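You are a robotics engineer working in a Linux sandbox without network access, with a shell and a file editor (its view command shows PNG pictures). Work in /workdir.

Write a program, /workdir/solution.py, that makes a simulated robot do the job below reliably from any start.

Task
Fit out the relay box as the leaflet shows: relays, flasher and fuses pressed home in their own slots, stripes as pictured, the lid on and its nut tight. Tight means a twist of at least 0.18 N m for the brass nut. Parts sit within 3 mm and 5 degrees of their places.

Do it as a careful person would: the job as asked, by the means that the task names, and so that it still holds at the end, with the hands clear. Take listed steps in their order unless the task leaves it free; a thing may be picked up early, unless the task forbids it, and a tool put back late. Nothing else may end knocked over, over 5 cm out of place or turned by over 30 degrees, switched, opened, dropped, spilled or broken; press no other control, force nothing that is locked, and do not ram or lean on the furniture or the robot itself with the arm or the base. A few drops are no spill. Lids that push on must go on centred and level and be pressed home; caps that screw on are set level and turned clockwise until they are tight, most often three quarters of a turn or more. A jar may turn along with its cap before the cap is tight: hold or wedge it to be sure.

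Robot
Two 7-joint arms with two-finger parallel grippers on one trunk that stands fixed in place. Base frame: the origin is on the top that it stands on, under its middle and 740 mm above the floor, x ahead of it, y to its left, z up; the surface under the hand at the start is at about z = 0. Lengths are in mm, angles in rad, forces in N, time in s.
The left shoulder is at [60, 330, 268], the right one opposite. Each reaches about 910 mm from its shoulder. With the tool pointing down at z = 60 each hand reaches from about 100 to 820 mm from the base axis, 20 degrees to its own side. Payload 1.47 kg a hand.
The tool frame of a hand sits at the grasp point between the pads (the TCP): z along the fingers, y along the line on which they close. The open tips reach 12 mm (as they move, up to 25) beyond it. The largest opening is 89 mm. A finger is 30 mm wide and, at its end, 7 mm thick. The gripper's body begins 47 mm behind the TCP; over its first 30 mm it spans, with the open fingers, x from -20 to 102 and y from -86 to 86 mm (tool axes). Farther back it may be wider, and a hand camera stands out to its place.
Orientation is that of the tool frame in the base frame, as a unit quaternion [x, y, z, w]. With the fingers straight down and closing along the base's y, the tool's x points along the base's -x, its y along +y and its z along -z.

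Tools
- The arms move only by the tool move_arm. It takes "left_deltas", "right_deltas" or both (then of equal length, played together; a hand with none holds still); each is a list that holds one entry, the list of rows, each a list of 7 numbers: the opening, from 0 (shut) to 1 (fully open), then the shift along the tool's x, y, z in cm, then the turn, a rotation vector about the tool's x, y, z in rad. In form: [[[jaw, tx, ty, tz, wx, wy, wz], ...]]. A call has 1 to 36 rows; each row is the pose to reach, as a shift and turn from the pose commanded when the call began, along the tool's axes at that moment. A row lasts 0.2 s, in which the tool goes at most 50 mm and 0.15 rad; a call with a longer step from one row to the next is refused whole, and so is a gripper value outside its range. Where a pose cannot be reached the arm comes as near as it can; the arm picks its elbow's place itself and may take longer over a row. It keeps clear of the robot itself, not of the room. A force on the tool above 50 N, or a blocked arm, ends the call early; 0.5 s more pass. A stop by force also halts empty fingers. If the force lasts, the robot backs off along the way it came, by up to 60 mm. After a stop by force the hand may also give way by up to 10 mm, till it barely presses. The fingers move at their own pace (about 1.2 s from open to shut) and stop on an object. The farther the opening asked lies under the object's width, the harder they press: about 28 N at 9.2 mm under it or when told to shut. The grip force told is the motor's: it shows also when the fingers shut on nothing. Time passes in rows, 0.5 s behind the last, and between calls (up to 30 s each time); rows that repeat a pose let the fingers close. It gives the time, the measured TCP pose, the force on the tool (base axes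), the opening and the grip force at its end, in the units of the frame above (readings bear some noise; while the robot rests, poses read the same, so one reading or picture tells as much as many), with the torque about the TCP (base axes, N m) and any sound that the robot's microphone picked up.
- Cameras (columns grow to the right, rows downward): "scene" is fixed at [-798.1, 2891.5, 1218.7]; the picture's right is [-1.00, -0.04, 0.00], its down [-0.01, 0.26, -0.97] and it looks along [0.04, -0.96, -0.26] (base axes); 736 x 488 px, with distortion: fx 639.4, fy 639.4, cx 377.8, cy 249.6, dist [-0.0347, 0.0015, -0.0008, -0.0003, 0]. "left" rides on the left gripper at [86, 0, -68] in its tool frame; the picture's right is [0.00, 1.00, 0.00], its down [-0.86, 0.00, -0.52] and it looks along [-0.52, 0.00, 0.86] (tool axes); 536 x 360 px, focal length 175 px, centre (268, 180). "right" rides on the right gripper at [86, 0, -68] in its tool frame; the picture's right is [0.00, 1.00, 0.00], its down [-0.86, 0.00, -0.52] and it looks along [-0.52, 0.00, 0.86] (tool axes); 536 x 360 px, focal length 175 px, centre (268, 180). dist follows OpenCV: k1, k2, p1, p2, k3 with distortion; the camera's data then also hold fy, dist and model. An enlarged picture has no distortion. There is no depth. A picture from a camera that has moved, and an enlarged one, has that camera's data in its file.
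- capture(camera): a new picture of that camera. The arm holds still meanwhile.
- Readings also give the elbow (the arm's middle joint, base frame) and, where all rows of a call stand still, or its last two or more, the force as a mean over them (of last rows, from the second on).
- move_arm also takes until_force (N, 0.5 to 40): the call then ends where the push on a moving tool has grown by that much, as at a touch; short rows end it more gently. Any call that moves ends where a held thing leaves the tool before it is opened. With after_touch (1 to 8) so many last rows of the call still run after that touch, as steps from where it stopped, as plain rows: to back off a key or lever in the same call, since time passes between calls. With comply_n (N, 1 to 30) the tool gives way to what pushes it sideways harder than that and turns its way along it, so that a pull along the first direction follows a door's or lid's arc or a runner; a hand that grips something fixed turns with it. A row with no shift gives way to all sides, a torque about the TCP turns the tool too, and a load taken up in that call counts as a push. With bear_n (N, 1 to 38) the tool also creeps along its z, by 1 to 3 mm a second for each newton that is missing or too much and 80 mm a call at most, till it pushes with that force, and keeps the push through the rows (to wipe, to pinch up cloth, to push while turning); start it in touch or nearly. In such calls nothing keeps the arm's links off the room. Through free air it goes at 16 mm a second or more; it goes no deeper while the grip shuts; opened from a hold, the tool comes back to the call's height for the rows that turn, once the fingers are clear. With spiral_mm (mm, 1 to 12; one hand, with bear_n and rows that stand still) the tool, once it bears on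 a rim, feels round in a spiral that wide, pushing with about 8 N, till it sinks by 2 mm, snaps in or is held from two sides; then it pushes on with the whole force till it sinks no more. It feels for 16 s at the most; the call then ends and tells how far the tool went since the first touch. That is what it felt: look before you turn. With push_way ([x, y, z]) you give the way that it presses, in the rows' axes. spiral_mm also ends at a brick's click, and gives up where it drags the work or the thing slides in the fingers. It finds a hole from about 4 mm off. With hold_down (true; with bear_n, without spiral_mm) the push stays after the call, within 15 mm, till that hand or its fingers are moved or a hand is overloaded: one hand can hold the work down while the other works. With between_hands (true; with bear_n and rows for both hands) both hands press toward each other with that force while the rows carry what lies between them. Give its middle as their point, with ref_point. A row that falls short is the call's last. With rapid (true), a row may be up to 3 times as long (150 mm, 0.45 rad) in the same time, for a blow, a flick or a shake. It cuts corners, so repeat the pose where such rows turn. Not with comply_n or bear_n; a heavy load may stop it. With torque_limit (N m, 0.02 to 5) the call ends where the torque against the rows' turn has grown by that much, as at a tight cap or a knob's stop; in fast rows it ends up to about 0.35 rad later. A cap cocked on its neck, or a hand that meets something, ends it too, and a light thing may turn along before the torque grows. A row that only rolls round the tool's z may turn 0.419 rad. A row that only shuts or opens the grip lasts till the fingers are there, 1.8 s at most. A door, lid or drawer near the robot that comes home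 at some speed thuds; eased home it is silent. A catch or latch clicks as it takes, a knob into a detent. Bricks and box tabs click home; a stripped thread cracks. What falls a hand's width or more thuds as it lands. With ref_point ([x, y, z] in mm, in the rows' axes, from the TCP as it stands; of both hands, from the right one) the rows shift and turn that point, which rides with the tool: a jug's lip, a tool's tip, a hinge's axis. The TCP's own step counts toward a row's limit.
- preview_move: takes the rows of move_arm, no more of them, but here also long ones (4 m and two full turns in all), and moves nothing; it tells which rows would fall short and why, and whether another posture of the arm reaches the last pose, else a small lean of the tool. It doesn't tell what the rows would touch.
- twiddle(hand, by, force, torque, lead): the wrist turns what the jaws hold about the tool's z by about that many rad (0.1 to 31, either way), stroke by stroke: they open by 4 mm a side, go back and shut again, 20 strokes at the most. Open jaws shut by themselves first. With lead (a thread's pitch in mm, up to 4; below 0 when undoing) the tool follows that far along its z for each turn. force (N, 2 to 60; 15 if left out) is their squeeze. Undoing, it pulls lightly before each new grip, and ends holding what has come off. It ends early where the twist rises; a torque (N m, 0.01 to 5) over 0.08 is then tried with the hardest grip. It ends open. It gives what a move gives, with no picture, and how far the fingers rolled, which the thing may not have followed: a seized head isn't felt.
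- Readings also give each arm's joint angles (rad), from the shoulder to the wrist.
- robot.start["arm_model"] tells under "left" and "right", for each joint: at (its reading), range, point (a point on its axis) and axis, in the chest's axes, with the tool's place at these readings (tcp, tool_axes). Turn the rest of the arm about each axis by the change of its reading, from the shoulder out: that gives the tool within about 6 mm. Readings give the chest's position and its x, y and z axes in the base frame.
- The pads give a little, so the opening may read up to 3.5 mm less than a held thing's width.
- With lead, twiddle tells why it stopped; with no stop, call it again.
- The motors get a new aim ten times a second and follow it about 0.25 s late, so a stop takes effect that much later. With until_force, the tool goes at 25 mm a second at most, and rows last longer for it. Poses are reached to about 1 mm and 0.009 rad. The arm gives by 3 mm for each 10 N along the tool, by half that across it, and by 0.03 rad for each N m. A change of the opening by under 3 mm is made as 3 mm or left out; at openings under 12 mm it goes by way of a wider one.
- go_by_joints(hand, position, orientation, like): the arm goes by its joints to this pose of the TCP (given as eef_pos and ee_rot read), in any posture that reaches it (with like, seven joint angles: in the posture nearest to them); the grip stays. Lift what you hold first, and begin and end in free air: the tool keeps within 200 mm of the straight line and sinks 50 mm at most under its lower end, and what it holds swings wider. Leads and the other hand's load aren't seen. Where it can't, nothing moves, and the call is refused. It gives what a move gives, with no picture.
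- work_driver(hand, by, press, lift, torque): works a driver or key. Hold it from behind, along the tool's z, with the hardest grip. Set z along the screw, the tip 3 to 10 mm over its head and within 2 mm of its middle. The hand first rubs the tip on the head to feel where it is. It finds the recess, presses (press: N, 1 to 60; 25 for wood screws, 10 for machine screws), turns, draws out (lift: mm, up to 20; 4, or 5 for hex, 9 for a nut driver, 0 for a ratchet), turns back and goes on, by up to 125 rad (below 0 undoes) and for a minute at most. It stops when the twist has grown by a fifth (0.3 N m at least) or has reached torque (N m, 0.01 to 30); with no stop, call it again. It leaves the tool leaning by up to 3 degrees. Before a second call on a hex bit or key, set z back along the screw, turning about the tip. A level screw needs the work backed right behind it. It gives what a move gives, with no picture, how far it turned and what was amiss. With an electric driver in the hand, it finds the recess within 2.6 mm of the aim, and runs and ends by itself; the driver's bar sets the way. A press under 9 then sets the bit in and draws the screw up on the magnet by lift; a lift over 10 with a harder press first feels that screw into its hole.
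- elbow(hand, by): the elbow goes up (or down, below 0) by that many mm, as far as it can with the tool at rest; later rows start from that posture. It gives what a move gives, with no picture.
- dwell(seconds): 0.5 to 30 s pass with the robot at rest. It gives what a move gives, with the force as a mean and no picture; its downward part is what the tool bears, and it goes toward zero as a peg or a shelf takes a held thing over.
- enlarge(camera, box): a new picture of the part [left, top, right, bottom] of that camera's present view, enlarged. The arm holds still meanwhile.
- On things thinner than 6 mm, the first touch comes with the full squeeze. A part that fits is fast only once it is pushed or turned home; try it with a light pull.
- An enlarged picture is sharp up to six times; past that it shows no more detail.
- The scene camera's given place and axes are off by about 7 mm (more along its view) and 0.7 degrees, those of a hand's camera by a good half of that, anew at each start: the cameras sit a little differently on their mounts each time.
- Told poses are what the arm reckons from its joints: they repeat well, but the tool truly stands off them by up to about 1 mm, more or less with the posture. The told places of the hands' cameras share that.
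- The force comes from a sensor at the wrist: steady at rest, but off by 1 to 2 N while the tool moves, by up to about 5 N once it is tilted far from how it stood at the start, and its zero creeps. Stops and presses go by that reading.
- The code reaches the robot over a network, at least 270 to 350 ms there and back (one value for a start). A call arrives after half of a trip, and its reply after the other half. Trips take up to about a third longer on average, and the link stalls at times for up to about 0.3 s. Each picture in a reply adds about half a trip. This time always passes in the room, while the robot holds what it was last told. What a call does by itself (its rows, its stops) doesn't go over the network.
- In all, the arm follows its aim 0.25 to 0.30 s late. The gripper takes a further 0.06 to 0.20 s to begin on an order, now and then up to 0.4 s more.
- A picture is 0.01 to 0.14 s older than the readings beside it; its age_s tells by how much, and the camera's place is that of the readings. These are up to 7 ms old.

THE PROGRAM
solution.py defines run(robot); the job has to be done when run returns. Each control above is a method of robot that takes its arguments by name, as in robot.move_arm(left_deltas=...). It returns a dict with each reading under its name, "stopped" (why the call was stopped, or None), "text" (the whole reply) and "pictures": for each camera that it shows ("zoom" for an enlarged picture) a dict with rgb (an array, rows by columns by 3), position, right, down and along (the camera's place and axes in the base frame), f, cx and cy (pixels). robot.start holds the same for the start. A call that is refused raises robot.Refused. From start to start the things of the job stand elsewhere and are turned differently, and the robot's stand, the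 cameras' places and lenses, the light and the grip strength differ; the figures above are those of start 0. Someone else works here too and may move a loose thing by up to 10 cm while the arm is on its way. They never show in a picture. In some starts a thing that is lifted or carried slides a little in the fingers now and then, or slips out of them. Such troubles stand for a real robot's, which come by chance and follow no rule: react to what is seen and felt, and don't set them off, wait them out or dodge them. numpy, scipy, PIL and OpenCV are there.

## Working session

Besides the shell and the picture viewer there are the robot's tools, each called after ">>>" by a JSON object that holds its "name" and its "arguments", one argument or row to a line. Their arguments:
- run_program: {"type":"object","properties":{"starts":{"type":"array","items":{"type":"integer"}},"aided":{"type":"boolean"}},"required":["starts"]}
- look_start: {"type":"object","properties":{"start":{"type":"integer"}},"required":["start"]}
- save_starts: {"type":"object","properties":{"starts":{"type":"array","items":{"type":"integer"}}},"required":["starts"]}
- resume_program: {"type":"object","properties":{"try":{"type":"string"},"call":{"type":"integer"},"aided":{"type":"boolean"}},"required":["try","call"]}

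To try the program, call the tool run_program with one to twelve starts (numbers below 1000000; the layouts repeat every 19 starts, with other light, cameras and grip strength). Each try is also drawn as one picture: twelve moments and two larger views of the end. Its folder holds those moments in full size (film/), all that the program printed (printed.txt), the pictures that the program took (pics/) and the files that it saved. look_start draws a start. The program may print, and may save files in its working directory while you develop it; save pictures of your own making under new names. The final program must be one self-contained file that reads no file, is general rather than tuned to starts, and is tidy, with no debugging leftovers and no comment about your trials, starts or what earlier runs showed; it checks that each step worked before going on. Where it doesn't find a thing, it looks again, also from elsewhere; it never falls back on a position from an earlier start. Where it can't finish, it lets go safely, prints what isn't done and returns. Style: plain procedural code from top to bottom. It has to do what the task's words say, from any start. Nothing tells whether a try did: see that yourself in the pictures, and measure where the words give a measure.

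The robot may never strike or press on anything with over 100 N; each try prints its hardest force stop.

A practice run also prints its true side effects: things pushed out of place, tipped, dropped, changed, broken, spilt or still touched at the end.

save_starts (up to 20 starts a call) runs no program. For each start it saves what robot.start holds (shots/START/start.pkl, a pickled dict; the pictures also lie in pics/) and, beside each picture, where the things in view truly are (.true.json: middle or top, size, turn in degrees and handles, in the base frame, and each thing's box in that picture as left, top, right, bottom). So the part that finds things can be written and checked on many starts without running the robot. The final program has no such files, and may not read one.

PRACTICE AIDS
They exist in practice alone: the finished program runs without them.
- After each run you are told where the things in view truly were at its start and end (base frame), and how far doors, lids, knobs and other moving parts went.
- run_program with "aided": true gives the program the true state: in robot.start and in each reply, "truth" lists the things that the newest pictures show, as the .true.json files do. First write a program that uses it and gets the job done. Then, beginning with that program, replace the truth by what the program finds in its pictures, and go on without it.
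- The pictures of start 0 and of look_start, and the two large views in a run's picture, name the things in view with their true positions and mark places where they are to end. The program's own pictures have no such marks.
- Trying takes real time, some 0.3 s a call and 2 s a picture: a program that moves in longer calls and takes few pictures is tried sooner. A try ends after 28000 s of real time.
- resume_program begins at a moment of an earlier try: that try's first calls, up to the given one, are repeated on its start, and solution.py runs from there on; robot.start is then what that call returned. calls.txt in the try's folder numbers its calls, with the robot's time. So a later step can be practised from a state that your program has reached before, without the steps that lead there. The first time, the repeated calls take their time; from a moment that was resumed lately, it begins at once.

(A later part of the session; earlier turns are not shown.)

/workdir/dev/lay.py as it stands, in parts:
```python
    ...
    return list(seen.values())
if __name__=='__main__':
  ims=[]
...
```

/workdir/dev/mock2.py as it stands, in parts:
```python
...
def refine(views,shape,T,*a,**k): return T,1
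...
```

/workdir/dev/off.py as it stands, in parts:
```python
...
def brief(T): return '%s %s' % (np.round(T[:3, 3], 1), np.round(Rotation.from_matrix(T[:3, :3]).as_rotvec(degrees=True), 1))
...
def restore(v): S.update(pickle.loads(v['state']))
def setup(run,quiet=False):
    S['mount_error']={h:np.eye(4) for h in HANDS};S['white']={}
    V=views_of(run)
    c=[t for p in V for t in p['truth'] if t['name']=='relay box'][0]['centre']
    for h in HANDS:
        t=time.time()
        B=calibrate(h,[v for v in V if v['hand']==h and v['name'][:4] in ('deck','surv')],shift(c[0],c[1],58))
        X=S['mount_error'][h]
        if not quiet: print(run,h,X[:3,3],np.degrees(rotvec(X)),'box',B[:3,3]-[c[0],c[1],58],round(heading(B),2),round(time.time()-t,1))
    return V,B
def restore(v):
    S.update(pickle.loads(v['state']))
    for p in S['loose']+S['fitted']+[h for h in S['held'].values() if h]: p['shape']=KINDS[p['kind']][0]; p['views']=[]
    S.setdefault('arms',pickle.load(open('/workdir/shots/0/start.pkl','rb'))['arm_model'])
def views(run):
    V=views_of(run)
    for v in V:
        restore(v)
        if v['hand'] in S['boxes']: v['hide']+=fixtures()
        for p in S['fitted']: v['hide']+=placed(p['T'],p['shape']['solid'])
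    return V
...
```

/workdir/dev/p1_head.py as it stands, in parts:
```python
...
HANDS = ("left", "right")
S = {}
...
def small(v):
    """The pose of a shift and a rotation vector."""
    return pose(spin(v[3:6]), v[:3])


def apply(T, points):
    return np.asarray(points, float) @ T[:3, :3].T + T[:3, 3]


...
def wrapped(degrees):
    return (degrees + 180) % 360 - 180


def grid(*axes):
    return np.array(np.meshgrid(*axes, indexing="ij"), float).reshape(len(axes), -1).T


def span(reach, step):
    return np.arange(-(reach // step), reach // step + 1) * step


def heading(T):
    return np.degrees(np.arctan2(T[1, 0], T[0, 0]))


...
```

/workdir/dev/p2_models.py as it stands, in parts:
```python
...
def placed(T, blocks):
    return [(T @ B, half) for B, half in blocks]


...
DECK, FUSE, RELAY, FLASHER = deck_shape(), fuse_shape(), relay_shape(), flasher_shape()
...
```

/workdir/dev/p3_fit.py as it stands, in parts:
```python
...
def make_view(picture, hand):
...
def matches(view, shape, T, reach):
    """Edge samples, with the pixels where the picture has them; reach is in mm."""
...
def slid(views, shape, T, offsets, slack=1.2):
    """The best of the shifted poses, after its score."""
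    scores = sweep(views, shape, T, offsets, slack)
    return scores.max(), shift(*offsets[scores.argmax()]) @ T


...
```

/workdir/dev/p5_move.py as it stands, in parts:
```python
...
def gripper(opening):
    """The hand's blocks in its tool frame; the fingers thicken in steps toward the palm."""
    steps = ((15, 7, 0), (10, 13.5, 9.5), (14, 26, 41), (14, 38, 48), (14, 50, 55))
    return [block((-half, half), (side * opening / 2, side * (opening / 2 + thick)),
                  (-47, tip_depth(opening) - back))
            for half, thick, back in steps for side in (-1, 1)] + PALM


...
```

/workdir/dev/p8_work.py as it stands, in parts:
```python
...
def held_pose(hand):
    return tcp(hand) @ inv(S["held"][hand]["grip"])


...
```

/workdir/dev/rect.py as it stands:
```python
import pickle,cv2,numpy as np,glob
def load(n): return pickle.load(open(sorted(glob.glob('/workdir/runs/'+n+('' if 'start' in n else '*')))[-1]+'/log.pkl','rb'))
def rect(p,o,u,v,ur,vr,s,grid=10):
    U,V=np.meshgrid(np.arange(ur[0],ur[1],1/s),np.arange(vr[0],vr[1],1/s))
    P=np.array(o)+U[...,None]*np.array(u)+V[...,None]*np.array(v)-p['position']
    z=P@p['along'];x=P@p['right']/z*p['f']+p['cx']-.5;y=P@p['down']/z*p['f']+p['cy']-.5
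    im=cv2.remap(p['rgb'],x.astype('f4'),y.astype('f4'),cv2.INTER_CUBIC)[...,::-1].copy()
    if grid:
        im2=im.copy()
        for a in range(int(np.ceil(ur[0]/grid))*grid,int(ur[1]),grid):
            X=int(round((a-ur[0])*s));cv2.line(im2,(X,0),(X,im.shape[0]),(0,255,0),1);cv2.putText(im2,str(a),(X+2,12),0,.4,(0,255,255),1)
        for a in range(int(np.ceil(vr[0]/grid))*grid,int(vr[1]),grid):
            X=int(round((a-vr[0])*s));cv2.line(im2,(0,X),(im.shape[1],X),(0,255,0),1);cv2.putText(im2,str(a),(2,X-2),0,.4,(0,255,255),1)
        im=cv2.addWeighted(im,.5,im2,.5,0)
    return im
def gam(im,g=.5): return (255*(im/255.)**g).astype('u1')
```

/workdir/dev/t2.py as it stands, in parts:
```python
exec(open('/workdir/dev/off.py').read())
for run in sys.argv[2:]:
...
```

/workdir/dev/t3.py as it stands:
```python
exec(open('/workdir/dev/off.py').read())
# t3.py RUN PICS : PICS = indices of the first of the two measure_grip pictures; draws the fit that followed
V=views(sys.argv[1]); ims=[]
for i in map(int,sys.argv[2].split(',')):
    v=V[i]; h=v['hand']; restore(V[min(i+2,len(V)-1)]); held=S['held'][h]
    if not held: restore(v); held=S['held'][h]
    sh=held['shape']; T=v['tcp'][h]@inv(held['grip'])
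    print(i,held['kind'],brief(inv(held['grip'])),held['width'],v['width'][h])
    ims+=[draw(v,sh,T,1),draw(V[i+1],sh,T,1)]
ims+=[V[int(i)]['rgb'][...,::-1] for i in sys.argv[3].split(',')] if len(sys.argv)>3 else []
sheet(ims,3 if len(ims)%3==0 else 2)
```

```bash
cd /workdir && grep -n '\*\|grip ' runs/015_start27/notes.txt | sed -e 's/  */ /g' | sed -n '/STEP orange/,/STEP lid/p' | cut -c1-175
```

```text
438:[828 #338] *STEP orange fuse [-22. 43.5 0. ]
447:[842 #346] *examine orange fuse [339. 412. 17.] -> orange fuse [339. 412. 16.] z[ 0.14 -0.99 -0. ] m0.93 1.8s
454:[860 #353] *picked orange fuse l pass cost 2.3 w29 gap4.5 [337. 430. 37.7] l0 c98
458:[864 #357] grip err [-0.9 -0.7 -1.3] mid [1.29 0.59 0.56] rot [-0.05 0.44 -0.13] score [0.59 0.56 0.41 0.55]
473:[896 #374] grip err [-4.1 -0.2 -1.7] mid [4.3 1.19 0.97] rot [-0.1 1.41 0.61] score [0.65 0.62 0.65 0.5 ]
478:[902 #378] grip err [-3.8 -1.2 -1.7] mid [ 0.29 0.23 -0.23] rot [0.09 0.13 0.15] score [0.63 0.57 0.57 0.61]
479:[902 #378] *TROUBLE in hover the orange fuse is held too badly to be fitted
493:[933 #393] *examine orange fuse [208. 81. 35.] -> orange fuse [213. 106. 16.] z[0.01 1. 0. ] m0.84 1.1s
500:[940 #398] *examine orange fuse [213. 106. 16.] -> orange fuse [213. 106. 16.] z[ 0.01 1. -0. ] m0.87 2.6s
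507:[956 #405] *picked orange fuse l pass cost 2.2 w29 gap4.5 [212.1 88.4 37.3] l0 c89
512:[965 #410] grip err [-1.5 0.7 1.1] mid [ 1.43 -0.77 -1.5 ] rot [-0.03 0.87 0.05] score [0.54 0.54 0.48 0.49]
526:[994 #426] grip err [-4.9 -2.9 -0.9] mid [ 5.49 1.22 -1.89] rot [ 0.21 1.26 -0.33] score [0.66 0.48 0.52 0.34]
527:[994 #426] *TROUBLE in hover the orange fuse is held too badly to be fitted
542:[1026 #440] *examine orange fuse [208. 21. 35.] -> orange fuse [186. 4. 16.] z[-0.89 -0.46 0. ] m0.81 3.3s
549:[1056 #447] *examine orange fuse [186. 4. 16.] -> orange fuse [187. 6. 17.] z[-0.88 -0.47 0. ] m0.87 7.4s
558:[1189 #457] *picked orange fuse l pass cost 2.3 w29 gap4.5 [203.5 13.2 37.8] l0 c28
562:[1194 #461] grip err [ 1.3 -1.3 -4.6] mid [0.76 0.19 4.38] rot [ 0.29 -4.46 1.36] score [0.5 0.55 0.54 0.34]
571:[1214 #470] *TROUBLE in hand_over the right hand missed the orange fuse
585:[1245 #485] *examine orange fuse [217. 76. 15.] -> orange fuse [219. 76. 16.] z[ 0.87 -0.49 -0. ] m0.89 1.3s
592:[1260 #492] *picked orange fuse l pass cost 2.1 w29 gap4.5 [203. 83.9 37.8] l0 c151
596:[1266 #496] grip err [-0.3 -0.9 -1.9] mid [-0.41 -0.35 1.2 ] rot [ 0.15 -0.68 0.13] score [0.53 0.53 0.43 0.63]
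612:[1306 #514] grip err [ 5.8 2.4 -0.3] mid [-1.51 1.09 -0.84] rot [0.33 0.1 0.05] score [0.59 0.64 0.59 0.59]
617:[1312 #518] grip err [ 5.5 3.1 -1.2] mid [-0.29 0.24 0.08] rot [ 0.07 0.3 -0.03] score [0.61 0.6 0.49 0.6 ]
641:[1347 #537] *inserted snaps 6
652:[1361 #547] *top 1.7 snaps 6
653:[1361 #547] *STEP yellow fuse [-22. 14.5 0. ]
664:[1373 #554] *examine yellow fuse [308. 277. 16.] -> yellow fuse [307. 277. 16.] z[-0.56 -0.83 -0. ] m0.98 6.4s
671:[1394 #561] *picked yellow fuse l lay cost 3.4 w34 gap4.5 [300.8 288.8 37.8] l0 c146
683:[1412 #572] *examine yellow fuse [199. 75. 17.] -> yellow fuse [200. 75. 17.] z[-0.86 -0.51 0. ] m0.99 2.7s
690:[1431 #579] *picked yellow fuse l pass cost 2.3 w29 gap4.5 [215.7 84.1 37.8] l0 c-149
694:[1436 #583] grip err [ 0.4 0.8 -1.4] mid [-1.31 0.6 0.8 ] rot [-0.37 -0.27 0.32] score [0.52 0.64 0.47 0.63]
709:[1470 #600] grip err [ 1.1 3.4 -0.7] mid [ 0.37 1.34 -0.53] rot [0.28 0.17 0.17] score [0.62 0.67 0.62 0.63]
714:[1476 #604] grip err [ 0.5 2.8 -0.2] mid [0.94 0.23 0.22] rot [-0.03 -0.18 0.06] score [0.58 0.58 0.59 0.52]
736:[1503 #622] *inserted snaps 7
747:[1518 #632] *top 1.3 snaps 7
748:[1518 #632] *STEP blue fuse [-22. -14.5 0. ]
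758:[1529 #639] *examine blue fuse [423. 299. 16.] -> blue fuse [423. 300. 16.] z[ 0.37 -0.93 -0. ] m0.81 4.6s
765:[1548 #646] *picked blue fuse l lay cost 3.4 w34 gap4.5 [419.1 304.5 38.1] l0 c-158
778:[1570 #658] *examine blue fuse [207. 92. 18.] -> blue fuse [208. 91. 17.] z[ 0.02 1. -0. ] m0.73 3.0s
785:[1588 #665] *picked blue fuse l pass cost 2.3 w29 gap4.5 [207.3 73.3 37.7] l0 c88
790:[1626 #670] grip err [ 1.1 0.7 -1. ] mid [-1.63 -0.19 1.22] rot [-0.09 -0.54 -0.13] score [0.51 0.69 0.47 0.68]
805:[1750 #687] grip err [0.4 3.4 0.5] mid [ 1.06 2.13 -0.01] rot [0.08 0.25 0.43] score [0.74 0.73 0.73 0.7 ]
810:[1755 #691] grip err [ 2.7 3.5 -1.8] mid [-2.01 -0.04 2.26] rot [-0.14 -0.42 0.05] score [0.6 0.61 0.61 0.59]
815:[1760 #695] grip err [0.2 3.2 0.3] mid [ 2.38 0.35 -1.81] rot [-0.02 0.63 0.04] score [0.74 0.74 0.72 0.74]
820:[1764 #699] grip err [ 3.3 3.5 -2.4] mid [-2.37 -0.03 2.02] rot [ 0. -0.31 -0.08] score [0.67 0.67 0.67 0.67]
825:[1769 #703] grip err [ 3.4 2.9 -2.2] mid [-0.1 0.14 0.02] rot [-0.11 -0.21 0.02] score [0.75 0.75 0.75 0.75]
849:[1803 #722] *inserted snaps 8
859:[1816 #731] *top 1.2 snaps 8
860:[1816 #731] *STEP yellow fuse [-22. -43.5 0. ]
866:[1822 #736] *examine yellow fuse [248. -44. 16.] -> yellow fuse [247. -40. 17.] z[ 0.46 -0.89 -0. ] m0.95 1.2s
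873:[1837 #743] *picked yellow fuse r pass cost 2.3 w29 gap4.5 [238.2 -24.1 38. ] l0 c-62
878:[1846 #748] grip err [ 1. 0.6 -3. ] mid [1.73 0.66 4.05] rot [-0.36 0.54 0.08] score [0.61 0.52 0.54 0.53]
892:[1877 #764] grip err [ 1.9 -0.5 -1.2] mid [-3.65 2.14 2.49] rot [0.38 8.19 0.65] score [0.45 0.59 0.55 0.48]
893:[1877 #764] *TROUBLE in hover the yellow fuse is held too badly to be fitted
905:[1900 #776] *examine yellow fuse [206. 52. 36.] -> yellow fuse [231. 64. 16.] z[0.87 0.5 0. ] m0.91 1.3s
912:[1907 #781] *examine yellow fuse [231. 64. 16.] -> yellow fuse [231. 64. 16.] z[ 0.87 0.5 -0. ] m0.97 2.7s
919:[1925 #788] *picked yellow fuse l pass cost 2.3 w29 gap4.5 [215.1 54.8 37.6] l0 c30
924:[1935 #793] grip err [-0.4 0.7 0.3] mid [ 2.23 -0.15 -0.71] rot [-0.24 0.25 -0.06] score [0.56 0.45 0.47 0.53]
938:[1963 #809] grip err [ 0.8 -1.5 -1.3] mid [-0.34 0.45 -0.95] rot [0.05 0.97 0.18] score [0.66 0.66 0.66 0.64]
943:[1968 #813] grip err [-1.9 -2.1 -2.5] mid [1.76 0.45 0.09] rot [ 0.59 1.24 -0.12] score [0.58 0.59 0.52 0.48]
948:[1973 #817] grip err [-2.4 -1.7 -3.4] mid [0.55 0.34 1.56] rot [ 0.05 -0.67 0. ] score [0.62 0.61 0.62 0.63]
964:[1993 #829] *inserted snaps 9
976:[2009 #840] *top 0.6 snaps 9
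977:[2009 #840] *STEP red fuse [-22. -72.5 0. ]
986:[2022 #848] *examine red fuse [417. 406. 16.] -> red fuse [417. 406. 16.] z[-0.49 0.87 -0. ] m0.79 3.0s
993:[2039 #855] *picked red fuse l pass cost 2.3 w29 gap4.5 [425.8 390.5 36.7] l0 c120
998:[2047 #860] grip err [ 4.3 1.1 -6.6] mid [-2.81 0.37 7.01] rot [-0.58 7.4 -0.12] score [0.53 0.51 0.53 0.45]
1006:[2053 #868] grip err [ 0.5 1. -3.3] mid [ 3.57 0.06 -2.03] rot [ 0.39 4.04 -0.27] score [0.42 0.54 0.53 0.41]
1014:[2070 #876] *TROUBLE in hand_over the right hand missed the red fuse
1035:[2105 #896] *examine red fuse [217. 75. 19.] -> red fuse [218. 76. 16.] z[ 0.87 -0.5 0. ] m0.72 4.4s
1042:[2123 #903] *picked red fuse l pass cost 2.4 w29 gap4.5 [201.7 84. 37.7] l0 c-30
1048:[2135 #909] grip err [ 2.1 1.2 -2.5] mid [-1.07 0.24 1.26] rot [-0.25 -0.68 0.13] score [0.56 0.71 0.71 0.71]
1063:[2168 #926] grip err [-0.2 2.6 -0. ] mid [2.08 1.83 0.48] rot [ 0.31 -0.69 0.96] score [0.74 0.73 0.79 0.72]
1068:[2174 #930] grip err [ 2. 3.6 -1.9] mid [-1.83 -0.23 1.79] rot [-0.04 0.14 -0.01] score [0.72 0.69 0.73 0.72]
1073:[2178 #934] grip err [ 1.9 3. -1.1] mid [-0.82 0.35 0.31] rot [ 0.14 0.28 -0.04] score [0.78 0.78 0.78 0.78]
1095:[2207 #952] *inserted snaps 10
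1106:[2221 #962] *top 0.8 snaps 10
1107:[2221 #962] *STEP lid [ 0. 0. 43.]
```

```bash
cd /workdir && for s in 21 26 27 31 34 22 25 28 29 30 36; do echo == $s; grep '\*calib' runs/015_start$s/notes.txt | sed -e 's/  */ /g' | cut -c1-130; grep 'grip err \[' runs/015_start$s/notes.txt | sed -e 's/.*grip err \[//' -e 's/\].*//' | python3 -c "
import sys,numpy as np
a=np.array([[float(x) for x in l.split()] for l in sys.stdin]);print(len(a),'rms',np.sqrt((a**2).mean(0)).round(1),'max',abs(a).max(0)) if len(a) else 0"; grep -h 'TROUBLE' runs/015_start$s/notes.txt | cut -c1-120 | head -0; tail -1 runs/015_start$s/notes.txt | cut -c1-60; done
```

```text
== 21
[30 #20] *calibrate right [347. 50.4 58. ] [ 0. 0. -0.2] [ 2.1 -2.4 4.9] [0.2 0.2 0.3]
[58 #36] *calibrate left [347. 49. 58.] [ 0. 0. -0.3] [2.3 1.7 2. ] [ 0. -0.4 0. ]
32 rms [1.4 0.6 0.5] max [3.6 1.3 1.1]
[1877 #800] *END
== 26
[34 #20] *calibrate right [348.1 50.1 58. ] [0. 0. 0.] [-3.2 -4. 2.4] [-0.1 -0.4 -0.4]
[62 #36] *calibrate left [346.8 50.4 58. ] [ 0. 0. -0.3] [ 3.1 3.4 -4.2] [-0.2 0. 0.1]
31 rms [1.3 0.6 0.7] max [3.7 1.1 1.6]
[2036 #835] *END
== 27
[31 #20] *calibrate right [348.8 51.3 58. ] [0. 0. 0.4] [ 0.8 1.1 12.3] [ 0.4 0.3 -0.7]
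[60 #36] *calibrate left [347. 49.8 58. ] [ 0. 0. -0.4] [ 0.4 -0.2 7.5] [-0.4 -0.2 -0.4]
49 rms [2.4 1.8 2. ] max [5.8 3.6 6.6]
[2650 #1119] *END
== 31
[30 #20] *calibrate right [348.3 -0.4 58. ] [0. 0. 0.2] [-0.6 -3.1 -1.4] [-0. 0.1 -0.2]
[57 #36] *calibrate left [347.3 0.4 58. ] [ 0. 0. -0.2] [-0.6 -0.3 1.6] [ 0.1 -0.3 0.1]
30 rms [0.7 0.6 0.6] max [1.5 1.6 1.5]
[1869 #812] *END
== 34
[30 #20] *calibrate right [346.8 1.2 58. ] [0. 0. 0.2] [1.2 4.3 0.1] [ 0.2 0.1 -0. ]
[58 #36] *calibrate left [346.9 -0.9 58. ] [ 0. 0. -0.2] [ 0. 0.5 -3.2] [0.1 0.2 0.4]
32 rms [1.2 1.1 1. ] max [2.6 1.9 2.5]
[3074 #1925] *END
== 22
[31 #20] *calibrate right [346.9 51.2 58. ] [ 0. 0. -0.1] [ 0.5 -2.1 -0.7] [0.3 0.2 0.1]
[59 #36] *calibrate left [347.1 50. 58. ] [ 0. 0. -0.3] [-2.5 3.1 0. ] [ 0.1 -0.1 -0. ]
18 rms [0.7 0.4 0.6] max [1.4 0.9 1.2]
[1080 #478] grip err [-0.6  0.1 -0.1] mid [1.12 0.47 0.25] r
== 25
[32 #20] *calibrate right [296.6 -49.4 58. ] [0. 0. 0.1] [ 2.4 -2.1 3.4] [ 0. 0.1 -0.2]
[61 #36] *calibrate left [298. -49.6 58. ] [0. 0. 0.1] [-0.2 5.6 3.9] [-0.3 -0. 0.3]
8 rms [0.8 0.4 0.4] max [1.  0.6 0.6]
[587 #290] locate nut [351. 291.  47.] z[ 0.87  0.   -0.5 ] 
== 28
[31 #20] *calibrate right [295.8 0.2 58. ] [ 0. 0. -0.] [-5.7 -0.7 2.4] [-0.1 0.2 0.5]
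[59 #36] *calibrate left [297.5 -1.3 58.1] [ 0. 0. -0.1] [ 0.5 -3.8 13.3] [-0.4 -0. 0.1]
4 rms [0.9 0.8 1.3] max [1.3 1.3 1.6]
[306 #165] pic 42 r measure_grip
== 29
[33 #20] *calibrate right [298.2 49.2 58. ] [0. 0. 0.1] [ 0.7 -1. -3.5] [-0.5 -0.4 0.2]
[62 #36] *calibrate left [297. 50.4 58. ] [ 0. 0. -0.1] [ 4.4 2.2 -6. ] [-0. -0.4 0. ]
4 rms [0.3 0.5 0.6] max [0.6 0.7 1. ]
[323 #162] pic 40 l hover
== 30
[28 #20] *calibrate right [298.4 -48.1 58. ] [0. 0. 0.2] [ 1.2 -3. 0.5] [-0.4 -0.1 -0.1]
[55 #36] *calibrate left [297.1 -49.8 58. ] [ 0. 0. -0.1] [ 4.1 2.4 -9.9] [-0.2 0.1 0.2]
23 rms [1.  0.8 0.8] max [2.4 1.7 2.2]
[1422 #658] *examine red fuse [198. 317.  16.] -> red fuse [
== 36
[32 #20] *calibrate right [296.5 49.8 58. ] [0. 0. 0.1] [ 2.4 0.4 -0. ] [-0.4 -0.2 -0.3]
[60 #36] *calibrate left [297.9 50.2 58. ] [ 0. 0. -0.2] [ 0.6 1.3 -1.8] [-0.1 -0.4 0.1]
4 rms [0.5 0.7 1.7] max [0.6 1.4 2.2]
[303 #153] pic 38 l close_views
```

```bash
cd /workdir && sed -n '455,479p' runs/015_start27/notes.txt | sed -e 's/  */ /g' | cut -c1-150; sed -n '1,30p' runs/015_start27/notes.txt | sed -e 's/  */ /g' | cut -c1-110
```

```text
[864 #355] mv12 l [243.4 69.2 159.5] l45 c70 F [-0.6, -0.4, -0.1] w 29.1 j7 -1.5 
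[864 #356] pic 82 l measure_grip
[864 #357] pic 83 r measure_grip
[864 #357] grip err [-0.9 -0.7 -1.3] mid [1.29 0.59 0.56] rot [-0.05 0.44 -0.13] score [0.59 0.56 0.41 0.55]
[872 #359] mv21 r [ 238.9 -164.6 264.7] l32 c-68 F [-0.7, 0.4, -0.2] w 23.9 j7 -1.0 
[875 #360] mv8 r [207.9 -29.7 235.6] l44 c-20 F [-0.9, 0.3, -0.5] w 23.9 j7 -1.4 
[877 #361] mv2 r [219.5 2.5 200. ] l44 c-20 F [-0.4, 0.4, -0.2] w 23.9 j7 -1.4 
[877 #362] pic 84 r hand_over
[880 #363] mv7 r [227.8 25.5 175.4] l44 c-20 F [-0.5, 0.7, -0.3] w 23.9 j7 -1.3 {'until_force': 6}
[882 #364] mv1 r [227.9 26.2 175.8] l44 c-20 F [-0.6, 3.9, 1.1] w 9.1 j7 -1.3 
[884 #365] mv1 l [243.5 68.2 158.4] l45 c70 F [-0.8, -0.3, 0.0] w 45.2 j7 -1.5 
[886 #366] mv2 l [264.8 126.2 218.9] l45 c70 F [-0.8, -0.4, 0.4] w 45.2 j7 -1.4 
[892 #368] mv21 l [317.4 485. 331.6] l4 c-162 F [0.4, -0.4, -0.1] w 15.1 j7 0.1 
[893 #369] mv2 l [320.1 520.5 339.3] l0 c-150 F [0.4, -0.3, 0.0] w 15.1 j7 0.2 
[896 #371] mv8 r [326.3 94.6 138.6] l0 c0 F [-0.5, 0.1, -0.4] w 8.8 j7 -2.4 
[896 #372] pic 85 r hover
[896 #373] pic 86 r measure_grip
[896 #374] pic 87 l measure_grip
[896 #374] grip err [-4.1 -0.2 -1.7] mid [4.3 1.19 0.97] rot [-0.1 1.41 0.61] score [0.65 0.62 0.65 0.5 ]
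[902 #375] mv7 r [330.3 93.4 112.3] l1 c1 F [-0.1, 0.0, -0.1] w 8.8 j7 -2.4 {'until_force': 8}
[902 #376] pic 88 r hover
[902 #377] pic 89 r measure_grip
[902 #378] pic 90 l measure_grip
[902 #378] grip err [-3.8 -1.2 -1.7] mid [ 0.29 0.23 -0.23] rot [0.09 0.13 0.15] score [0.63 0.57 0.57 0.61]
[902 #378] *TROUBLE in hover the orange fuse is held too badly to be fitted
[2 #1] mv5 l [380.2 269.6 380. ] l15 c25 F [-0.1, -0.1, 0.1] w 88.9 j7 -2.3 
[4 #2] mv6 r [ 379.9 -270.8 380.2] l15 c-25 F [0.4, 0.5, 0.3] w 88.9 j7 -2.6 
[4 #3] pic 0 l find_box
[4 #3] *box [342. 46. 58.] [0. 0. 0.]
[4 #4] pic 1 l begin
[4 #5] pic 2 r begin
[12 #7] mv21 l [329.4 480. 346.6] l3 c-180 F [0.0, 0.1, 0.3] w 14.8 j7 -0.2 
[14 #8] mv4 l [320.2 520.3 340.6] l0 c-150 F [0.1, 0.1, 0.3] w 14.8 j7 0.2 
[18 #10] mv9 r [362.1 45.4 207.5] l0 c-0 F [0.0, 0.1, 0.0] w 88.9 j7 -2.2 
[18 #11] pic 3 r calibrate_camera
[22 #13] mv10 r [342.4 6.4 248.5] l0 c-80 F [-0.1, 0.5, 0.1] w 88.9 j7 -0.9 
[22 #14] pic 4 r calibrate_camera
[26 #16] mv11 r [291.9 46.1 228.5] l10 c-160 F [-0.1, 0.4, 0.1] w 88.9 j7 0.7 
[26 #17] pic 5 r calibrate_camera
[31 #19] mv17 r [ 382.3 -124. 368.2] l15 c-45 F [0.0, 0.3, 0.1] w 88.9 j7 -1.9 
[31 #20] pic 6 r calibrate_camera
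[31 #20] *calibrate right [348.8 51.3 58. ] [0. 0. 0.4] [ 0.8 1.1 12.3] [ 0.4 0.3 -0.7]
[38 #22] mv21 r [ 322.6 -502.3 341.6] l1 c157 F [-0.1, 0.3, 0.2] w 14.8 j7 -0.0 
[39 #23] mv1 r [ 319.9 -519.8 340.6] l0 c150 F [-0.1, 0.1, 0.0] w 14.8 j7 0.0 
[45 #25] mv21 l [358.9 140.8 233.1] l0 c40 F [0.0, 0.1, -0.3] w 14.8 j7 -1.7 
[46 #26] mv5 l [368.4 51. 208.3] l0 c-0 F [0.1, 0.2, 0.2] w 14.8 j7 -2.3 
[46 #27] pic 7 l calibrate_camera
[50 #29] mv10 l [348.4 91.6 248.6] l0 c80 F [0.0, -0.1, 0.1] w 14.8 j7 -0.9 
[50 #30] pic 8 l calibrate_camera
[54 #32] mv11 l [299. 50.9 228.7] l10 c160 F [-0.3, 0.4, -0.3] w 14.8 j7 0.6 
[54 #33] pic 9 l calibrate_camera
[60 #35] mv17 l [388.8 221.3 367.8] l15 c45 F [-0.5, 0.1, 0.5] w 14.8 j7 -1.8 
[60 #36] pic 10 l calibrate_camera
[60 #36] *calibrate left [347. 49.8 58. ] [ 0. 0. -0.4] [ 0.4 -0.2 7.5] [-0.4 -0.2 -0.4]
[60 #36] *leaflet [480.9 80.1 0. ] [-0.1 0.2 1.3] 0.6900216232758737
```

```bash
cd /workdir && python3 dev/t3.py 015_start27 82,86,89
```

```text
82 orange fuse [ 9.   0.  21.8] [-69.7  69.7 -69.5] 29.2 29.1
86 orange fuse [ 4.5  0.6 35.7] [   0.9 -178.6    0.1] 8.9 8.8
89 orange fuse [ 4.5  0.6 35.7] [   0.9 -178.6    0.1] 8.9 8.8
```

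View /workdir/v/a.png

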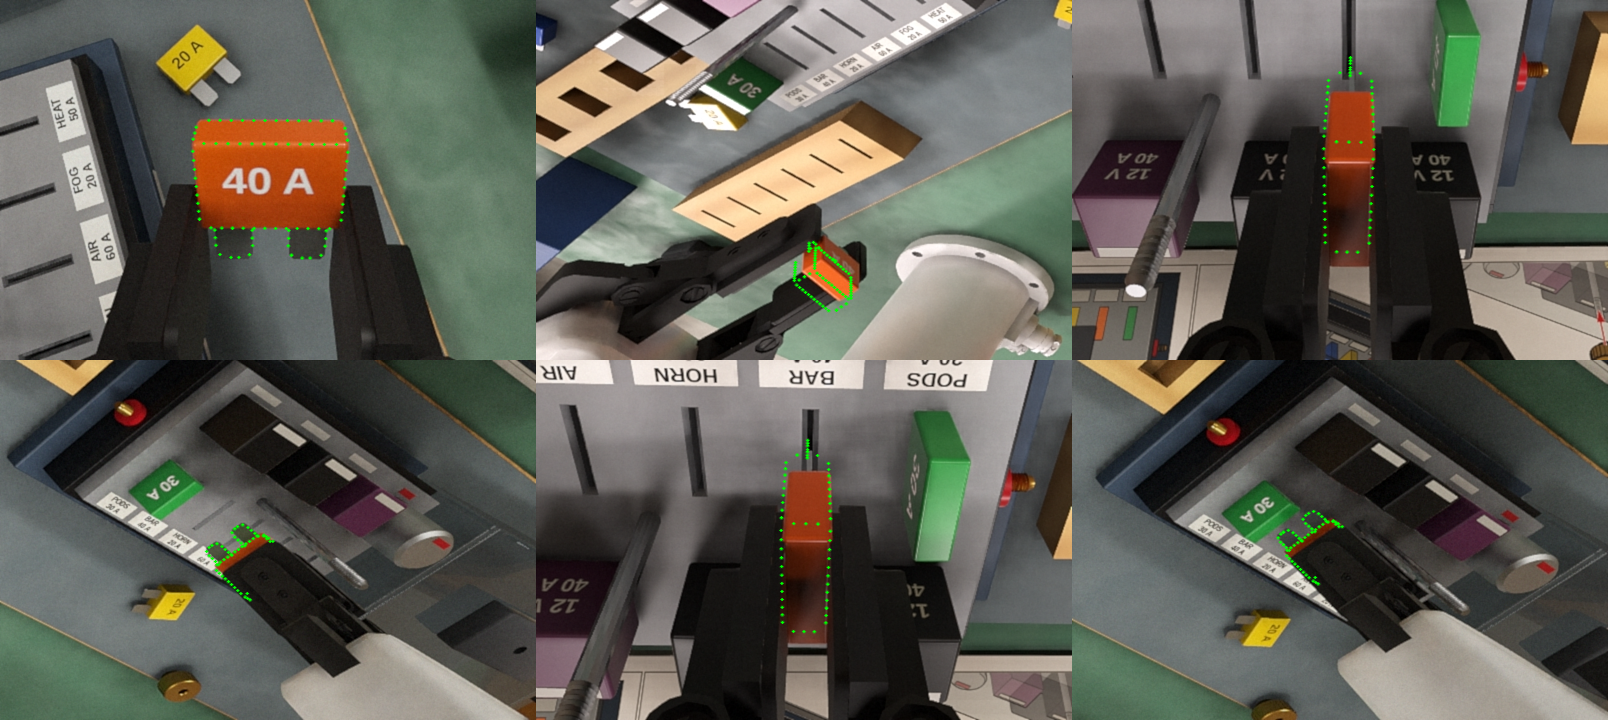

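```bash
cd /workdir && cat > dev/t8.py <<'EOF'
exec(open('/workdir/dev/off.py').read())
run=sys.argv[1]; V=views(run); n=0
for i,v in enumerate(V[:-1]):
    if v['name']=='measure_grip' and V[i+1]['name']=='measure_grip' and v['hand']!=V[i+1]['hand'] and V[i-1]['name']!='measure_grip':
        n+=1
        if n%int(sys.argv[2]): continue
        restore(v); h=v['hand']; T=held_pose(h); w=V[i+1]; out=[]
        for u in ([V[i-1]] if V[i-1]['name']=='hover' else [])+[w]:
            u=dict(u,hide=u['hide']+placed(T,S['held'][h]['shape']['solid'])); known=S['boxes'][u['hand']]
            b,s=refine([u],DECK,known,(2,2,.7,.1,.1,.4))
            s0,g=slid([u],DECK,known,grid(span(12,1),span(12,1),[0]),1.0)
            b2,s2=refine([u],DECK,g,(2,2,.7,.1,.1,.4))
            out.append('%s %s %.2f | %s %.2f'%(u['hand'][0],(b-known)[:3,3].round(1),s,(b2-known)[:3,3].round(1),s2))
        print(i,S['held'][h]['kind'][:8],'  ||  '.join(out))
for h in HANDS:
    C=[v for v in V if v['name']=='calibrate_camera' and v['hand']==h]
    restore(V[20])
    for v in C:
        b,s=refine([v],DECK,S['boxes'][h],(9,9,9,1,1,1)); print(h,brief(inv(S['boxes'][h])@b),round(s,2))
EOF
python3 dev/t8.py 015_start27 3 | sed -e 's/  */ /g'
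```

```text
29 black re l [-1.5 -0.3 -0. ] 0.89 | [-1.5 -0.3 -0. ] 0.89 || r [-1.6 -0.6 0.4] 0.25 | [-2.6 -7.8 -2.3] 0.39
44 purple r l [-0. -0.6 -0.1] 0.97 | [-0.1 -0.6 -0.1] 0.97 || r [-1.3 -1.1 0.5] 0.27 | [-2.5 -7.6 -2.6] 0.47
53 purple r l [-0. -0.8 0.2] 0.93 | [-0. -0.8 0.2] 0.93 || r [-1.4 -1. 0.5] 0.31 | [-2.3 -7.9 -2.3] 0.47
65 flasher l [ 0.4 -0.8 0.1] 0.95 | [ 0.4 -0.8 0.1] 0.95 || r [-1.4 -0.5 0.1] 0.35 | [-2.4 -8.4 -2. ] 0.38
77 green fu r [-0.2 0.3 -0.5] 0.90 | [-0.2 0.3 -0.5] 0.90 || l [ 1.9 2.4 -0.3] 0.44 | [-2.9 2.7 -0.4] 0.66
89 orange f r [-0.5 -0.2 -0.9] 0.67 | [-0.5 -0.2 -0.9] 0.67 || l [ 1.6 1. -1.4] 0.35 | [-3. 2.4 -0.5] 0.61
107 orange f r [1.9 2.2 0.3] 0.37 | [ 1.7 -7.4 -0.5] 0.73
120 orange f r [-2.3 1.7 -0.7] 0.75 | [-2.1 1.6 -0.3] 0.74 || l [ 1.8 2.5 -0.4] 0.73 | [-3.1 2.7 -0.4] 0.61
135 yellow f r [-2.1 2.4 0.5] 0.76 | [-2.2 2.5 0.4] 0.76 || l [ 2.4 2.6 -0.4] 0.75 | [-2.5 2.3 -0.8] 0.61
150 blue fus r [-2.6 2.4 0.2] 0.75 | [-2.6 2.4 0.1] 0.75 || l [-1.9 2.5 -0.3] 0.21 | [-2.1 2.9 0. ] 0.24
159 blue fus r [-2.4 2.1 0.2] 0.78 | [-2.4 2.1 0.2] 0.78 || l [-2.2 2.4 -0.3] 0.26 | [-2.1 1.1 -1.4] 0.65
175 yellow f r [0.2 0.9 0.2] 0.50 | [ 0.1 -10.2 -0.3] 0.58
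185 yellow f r [-2.1 1.2 -0.9] 0.76 | [-2. 1.3 -0.9] 0.84 || l [-1.5 2.6 -0.3] 0.21 | [-1.4 3.1 -0. ] 0.21
202 red fuse r [-2. 2.3 0.8] 0.66 | [-2.1 2.4 0.7] 0.66 || l [-1.5 2.1 -0.7] 0.58 | [-1.1 3. 0. ] 0.18
214 lid r [ 0.4 -1.5 0.9] 0.52 | [0.5 3.3 1. ] 0.81 || l [-1.4 3.4 0.1] 0.64 | [-1.2 2.1 -0.8] 0.66
226 nut r [-1.6 2. -0.5] 0.57 | [-1.6 2.1 -0.5] 0.57 || l [-1.2 1. -1.6] 0.86 | [-1.2 1.2 -1.5] 0.85
left [ 0.2 -0.2 0.1] [-0.1 -0.1 -0. ] 0.95
left [ 0.1 0.1 -0.1] [-0.1 -0.2 -0. ] 0.88
left [ 0.1 -0.1 0.3] [-0. -0.2 -0. ] 0.84
left [-0.4 0. -0.3] [ 0.1 -0.1 0.1] 0.94
right [-0.2 0.2 0.1] [ 0. -0.1 0.1] 0.94
right [-0. 0. 0.1] [ 0.2 -0.3 0. ] 0.92
right [0.2 0.1 0.1] [ 0.1 -0.5 0.1] 0.83
right [ 0.4 -0.6 -0.4] [-0.2 -0.2 -0.1] 0.9
```

```bash
cd /workdir && cat > dev/t10.py <<'EOF'
exec(open('/workdir/dev/off.py').read())
def gather(run):
    L=load(run); out={h:[] for h in HANDS}; seen=[]
    st=pickle.loads(L[20]['state'])
    for i,p in enumerate(L):
        if p['name'] not in('calibrate_camera','hover','measure_grip'): continue
        h=p['hand']; t=p['tcp'][h]
        if p['name']=='measure_grip' and abs(t[1,3])<450: continue
        if p['name']!='calibrate_camera' and sum(norm((t-s)[:3,3])<30 and abs(wrapped(heading(t)-heading(s)))<30 for s in seen)>=2: continue
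        v=dict(make_view(p,h),name=p['name'],tcp=p['tcp'],state=p['state']); restore(v)
        v['hide']=[b for k in HANDS for b in placed(p['tcp'][k],gripper(p['width'][k])[:-4])]
        for k in HANDS:
            if S['held'][k]: v['hide']+=placed(held_pose(k),S['held'][k]['shape']['solid'])
        if any(q['kind']=='lid' for q in S['fitted']): continue
        for q in S['fitted']: v['hide']+=placed(q['T'],q['shape']['solid'])
        S['mount_error']=st['mount_error']
        s0,g=slid([v],DECK,st['boxes'][h],grid(span(14,1),span(14,1),[0]),1.0)
        b,s=refine([v],DECK,g,(9,9,9,1,1,1))
        if s>.7: seen.append(t); out[h].append((v,matches(v,DECK,b,.5)))
    return out,st
def bundle(G,box,fs=0.0,cs=0.0,use=None):
    sigma=np.r_[5,5,5,[.01]*3,20,20,.2,.1,max(fs,1e-7),max(cs,1e-7),max(cs,1e-7),np.tile([.4,.4,.4,.001,.001,.001],len(G))]
    def res(x):
        T=box@small([*x[6:9],0,0,x[9]]); out=[x/sigma]
        for k,(v,(pts,px,n,w,c,_)) in enumerate(G):
            M=inv(v['told']@small(x[13+6*k:19+6*k])@small(x[:6]))@T
            q=apply(M,pts); u=(q[:,:2]/q[:,2:]*(1+x[10])+x[11:13])*v['f']+v['centre']
            out.append(w*c*((u-px)*n).sum(1))
        return np.concatenate(out)
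    r=least_squares(res,np.zeros(len(sigma)),x_scale=sigma); x=r.x
    return x,2*r.cost,((x/sigma)[13:]**2).sum(),box@small([*x[6:9],0,0,x[9]])
if __name__=='__main__':
  for run in sys.argv[1:]:
    G,st=gather(run)
    for h in HANDS:
        for name,g,fs in (('cal',G[h][:4],0),('cal+f',G[h][:4],.03),('all',G[h],0),('all+f',G[h],.03)):
            x,c,pc,B=bundle(g,st['boxes'][h],fs)
            print(run[-2:],h[0],'%-6s'%name,len(g),x[:3].round(1),np.degrees(x[3:6]).round(2),'f %.4f'%x[10],'box',B[:2,3].round(1),round(heading(B),2),'cost %.0f pose %.0f'%(c,pc))
EOF
python3 dev/t10.py 015_start27 015_start34 015_start21 015_start26 | sed -e 's/  */ /g'
```

```text
27 l cal 4 [ 0.4 -0.2 7.5] [-0.35 -0.18 -0.41] f 0.0000 box [347. 49.8] -0.38 cost 154 pose 3
27 l cal+f 4 [ 0.4 -0.2 7.5] [-0.35 -0.19 -0.41] f 0.0001 box [347. 49.8] -0.38 cost 154 pose 3
27 l all 15 [ 0. -0.6 7.5] [-0.39 0.04 -0.64] f 0.0000 box [346.8 49.7] -0.12 cost 663 pose 113
27 l all+f 15 [-0. -0.7 7.1] [-0.42 0.06 -0.66] f 0.0027 box [346.9 49.7] -0.1 cost 660 pose 115
27 r cal 4 [ 0.8 1.1 12.3] [ 0.36 0.34 -0.67] f -0.0000 box [348.8 51.3] 0.38 cost 149 pose 7
27 r cal+f 4 [ 0.8 1.1 12.4] [ 0.36 0.33 -0.66] f -0.0003 box [348.8 51.3] 0.37 cost 149 pose 6
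27 r all 21 [ 1.5 -0. 11.8] [ 0.19 0.23 -0.44] f -0.0000 box [347.7 52.2] 0.16 cost 1091 pose 433
27 r all+f 21 [ 1.4 0.1 12.8] [ 0.24 0.27 -0.47] f -0.0058 box [347.8 52.2] 0.2 cost 1075 pose 409
34 l cal 4 [ 0. 0.5 -3.2] [0.14 0.22 0.35] f 0.0000 box [346.9 -0.9] -0.23 cost 116 pose 1
34 l cal+f 4 [ 0.1 0.5 -3.5] [0.14 0.19 0.38] f 0.0014 box [346.9 -0.9] -0.27 cost 116 pose 1
34 l all 16 [-0.1 0.7 -3.2] [0.22 0.29 0.28] f 0.0000 box [346.9 -0.9] -0.12 cost 644 pose 75
34 l all+f 16 [-0.2 0.5 -4.2] [0.17 0.34 0.24] f 0.0058 box [346.9 -0.9] -0.07 cost 626 pose 70
34 r cal 4 [1.2 4.3 0.1] [ 0.17 0.09 -0.03] f 0.0000 box [346.8 1.2] 0.23 cost 98 pose 2
34 r cal+f 4 [ 1.1 4.3 -0.4] [ 0.17 0.13 -0.08] f 0.0022 box [346.8 1.2] 0.3 cost 98 pose 2
34 r all 16 [1.4 4.5 0.2] [ 0.28 -0.05 0.1 ] f -0.0000 box [346.8 1.2] 0.04 cost 263 pose 17
34 r all+f 16 [1.4 4.5 0.3] [ 0.28 -0.05 0.09] f -0.0005 box [346.8 1.2] 0.05 cost 263 pose 17
21 l cal 4 [2.3 1.7 2.1] [ 0.02 -0.45 0.02] f 0.0000 box [347. 49.] -0.29 cost 111 pose 2
21 l cal+f 4 [2.4 1.7 1.5] [ 0.02 -0.5 0.08] f 0.0026 box [346.9 49. ] -0.36 cost 110 pose 2
21 l all 16 [2.2 2.2 2.4] [ 0.17 -0.33 -0.17] f 0.0000 box [347. 49.1] -0.06 cost 621 pose 77
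21 l all+f 16 [2.1 2. 1.4] [ 0.12 -0.29 -0.2 ] f 0.0057 box [347. 49.1] -0.02 cost 604 pose 74
21 r cal 4 [ 2.1 -2.4 4.9] [0.18 0.23 0.29] f -0.0000 box [347. 50.4] -0.21 cost 251 pose 2
21 r cal+f 4 [ 2.3 -2.4 5.5] [0.19 0.17 0.37] f -0.0029 box [347.1 50.4] -0.31 cost 250 pose 1
21 r all 16 [ 1.9 -2.7 4.9] [0.16 0.28 0.03] f -0.0000 box [347.1 50.5] 0.04 cost 572 pose 21
21 r all+f 16 [ 1.9 -2.6 5.6] [0.18 0.3 0.03] f -0.0033 box [347.2 50.6] 0.04 cost 568 pose 18
26 l cal 4 [ 3.1 3.4 -4.2] [-0.21 -0. 0.14] f -0.0000 box [346.8 50.4] -0.28 cost 147 pose 2
26 l cal+f 4 [ 3.1 3.4 -4.2] [-0.21 -0. 0.14] f -0.0000 box [346.8 50.4] -0.28 cost 147 pose 2
26 l all 14 [ 2.7 3.8 -4. ] [-0.07 0.16 -0.03] f 0.0000 box [346.8 50.5] -0.05 cost 447 pose 38
26 l all+f 14 [ 2.6 3.7 -4.7] [-0.1 0.19 -0.05] f 0.0037 box [346.8 50.5] -0.02 cost 441 pose 37
26 r cal 4 [-3.2 -4. 2.4] [-0.1 -0.44 -0.38] f 0.0000 box [348.1 50.1] 0.03 cost 103 pose 1
26 r cal+f 4 [-3.4 -4. 1.5] [-0.11 -0.35 -0.48] f 0.0038 box [348. 50.] 0.15 cost 102 pose 1
26 r all 17 [-2.9 -3.8 2.2] [-0.11 -0.51 -0.45] f 0.0000 box [348.4 50.1] 0.01 cost 319 pose 36
26 r all+f 17 [-2.9 -3.9 1.6] [-0.14 -0.53 -0.45] f 0.0031 box [348.3 50.1] 0.01 cost 315 pose 35
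```

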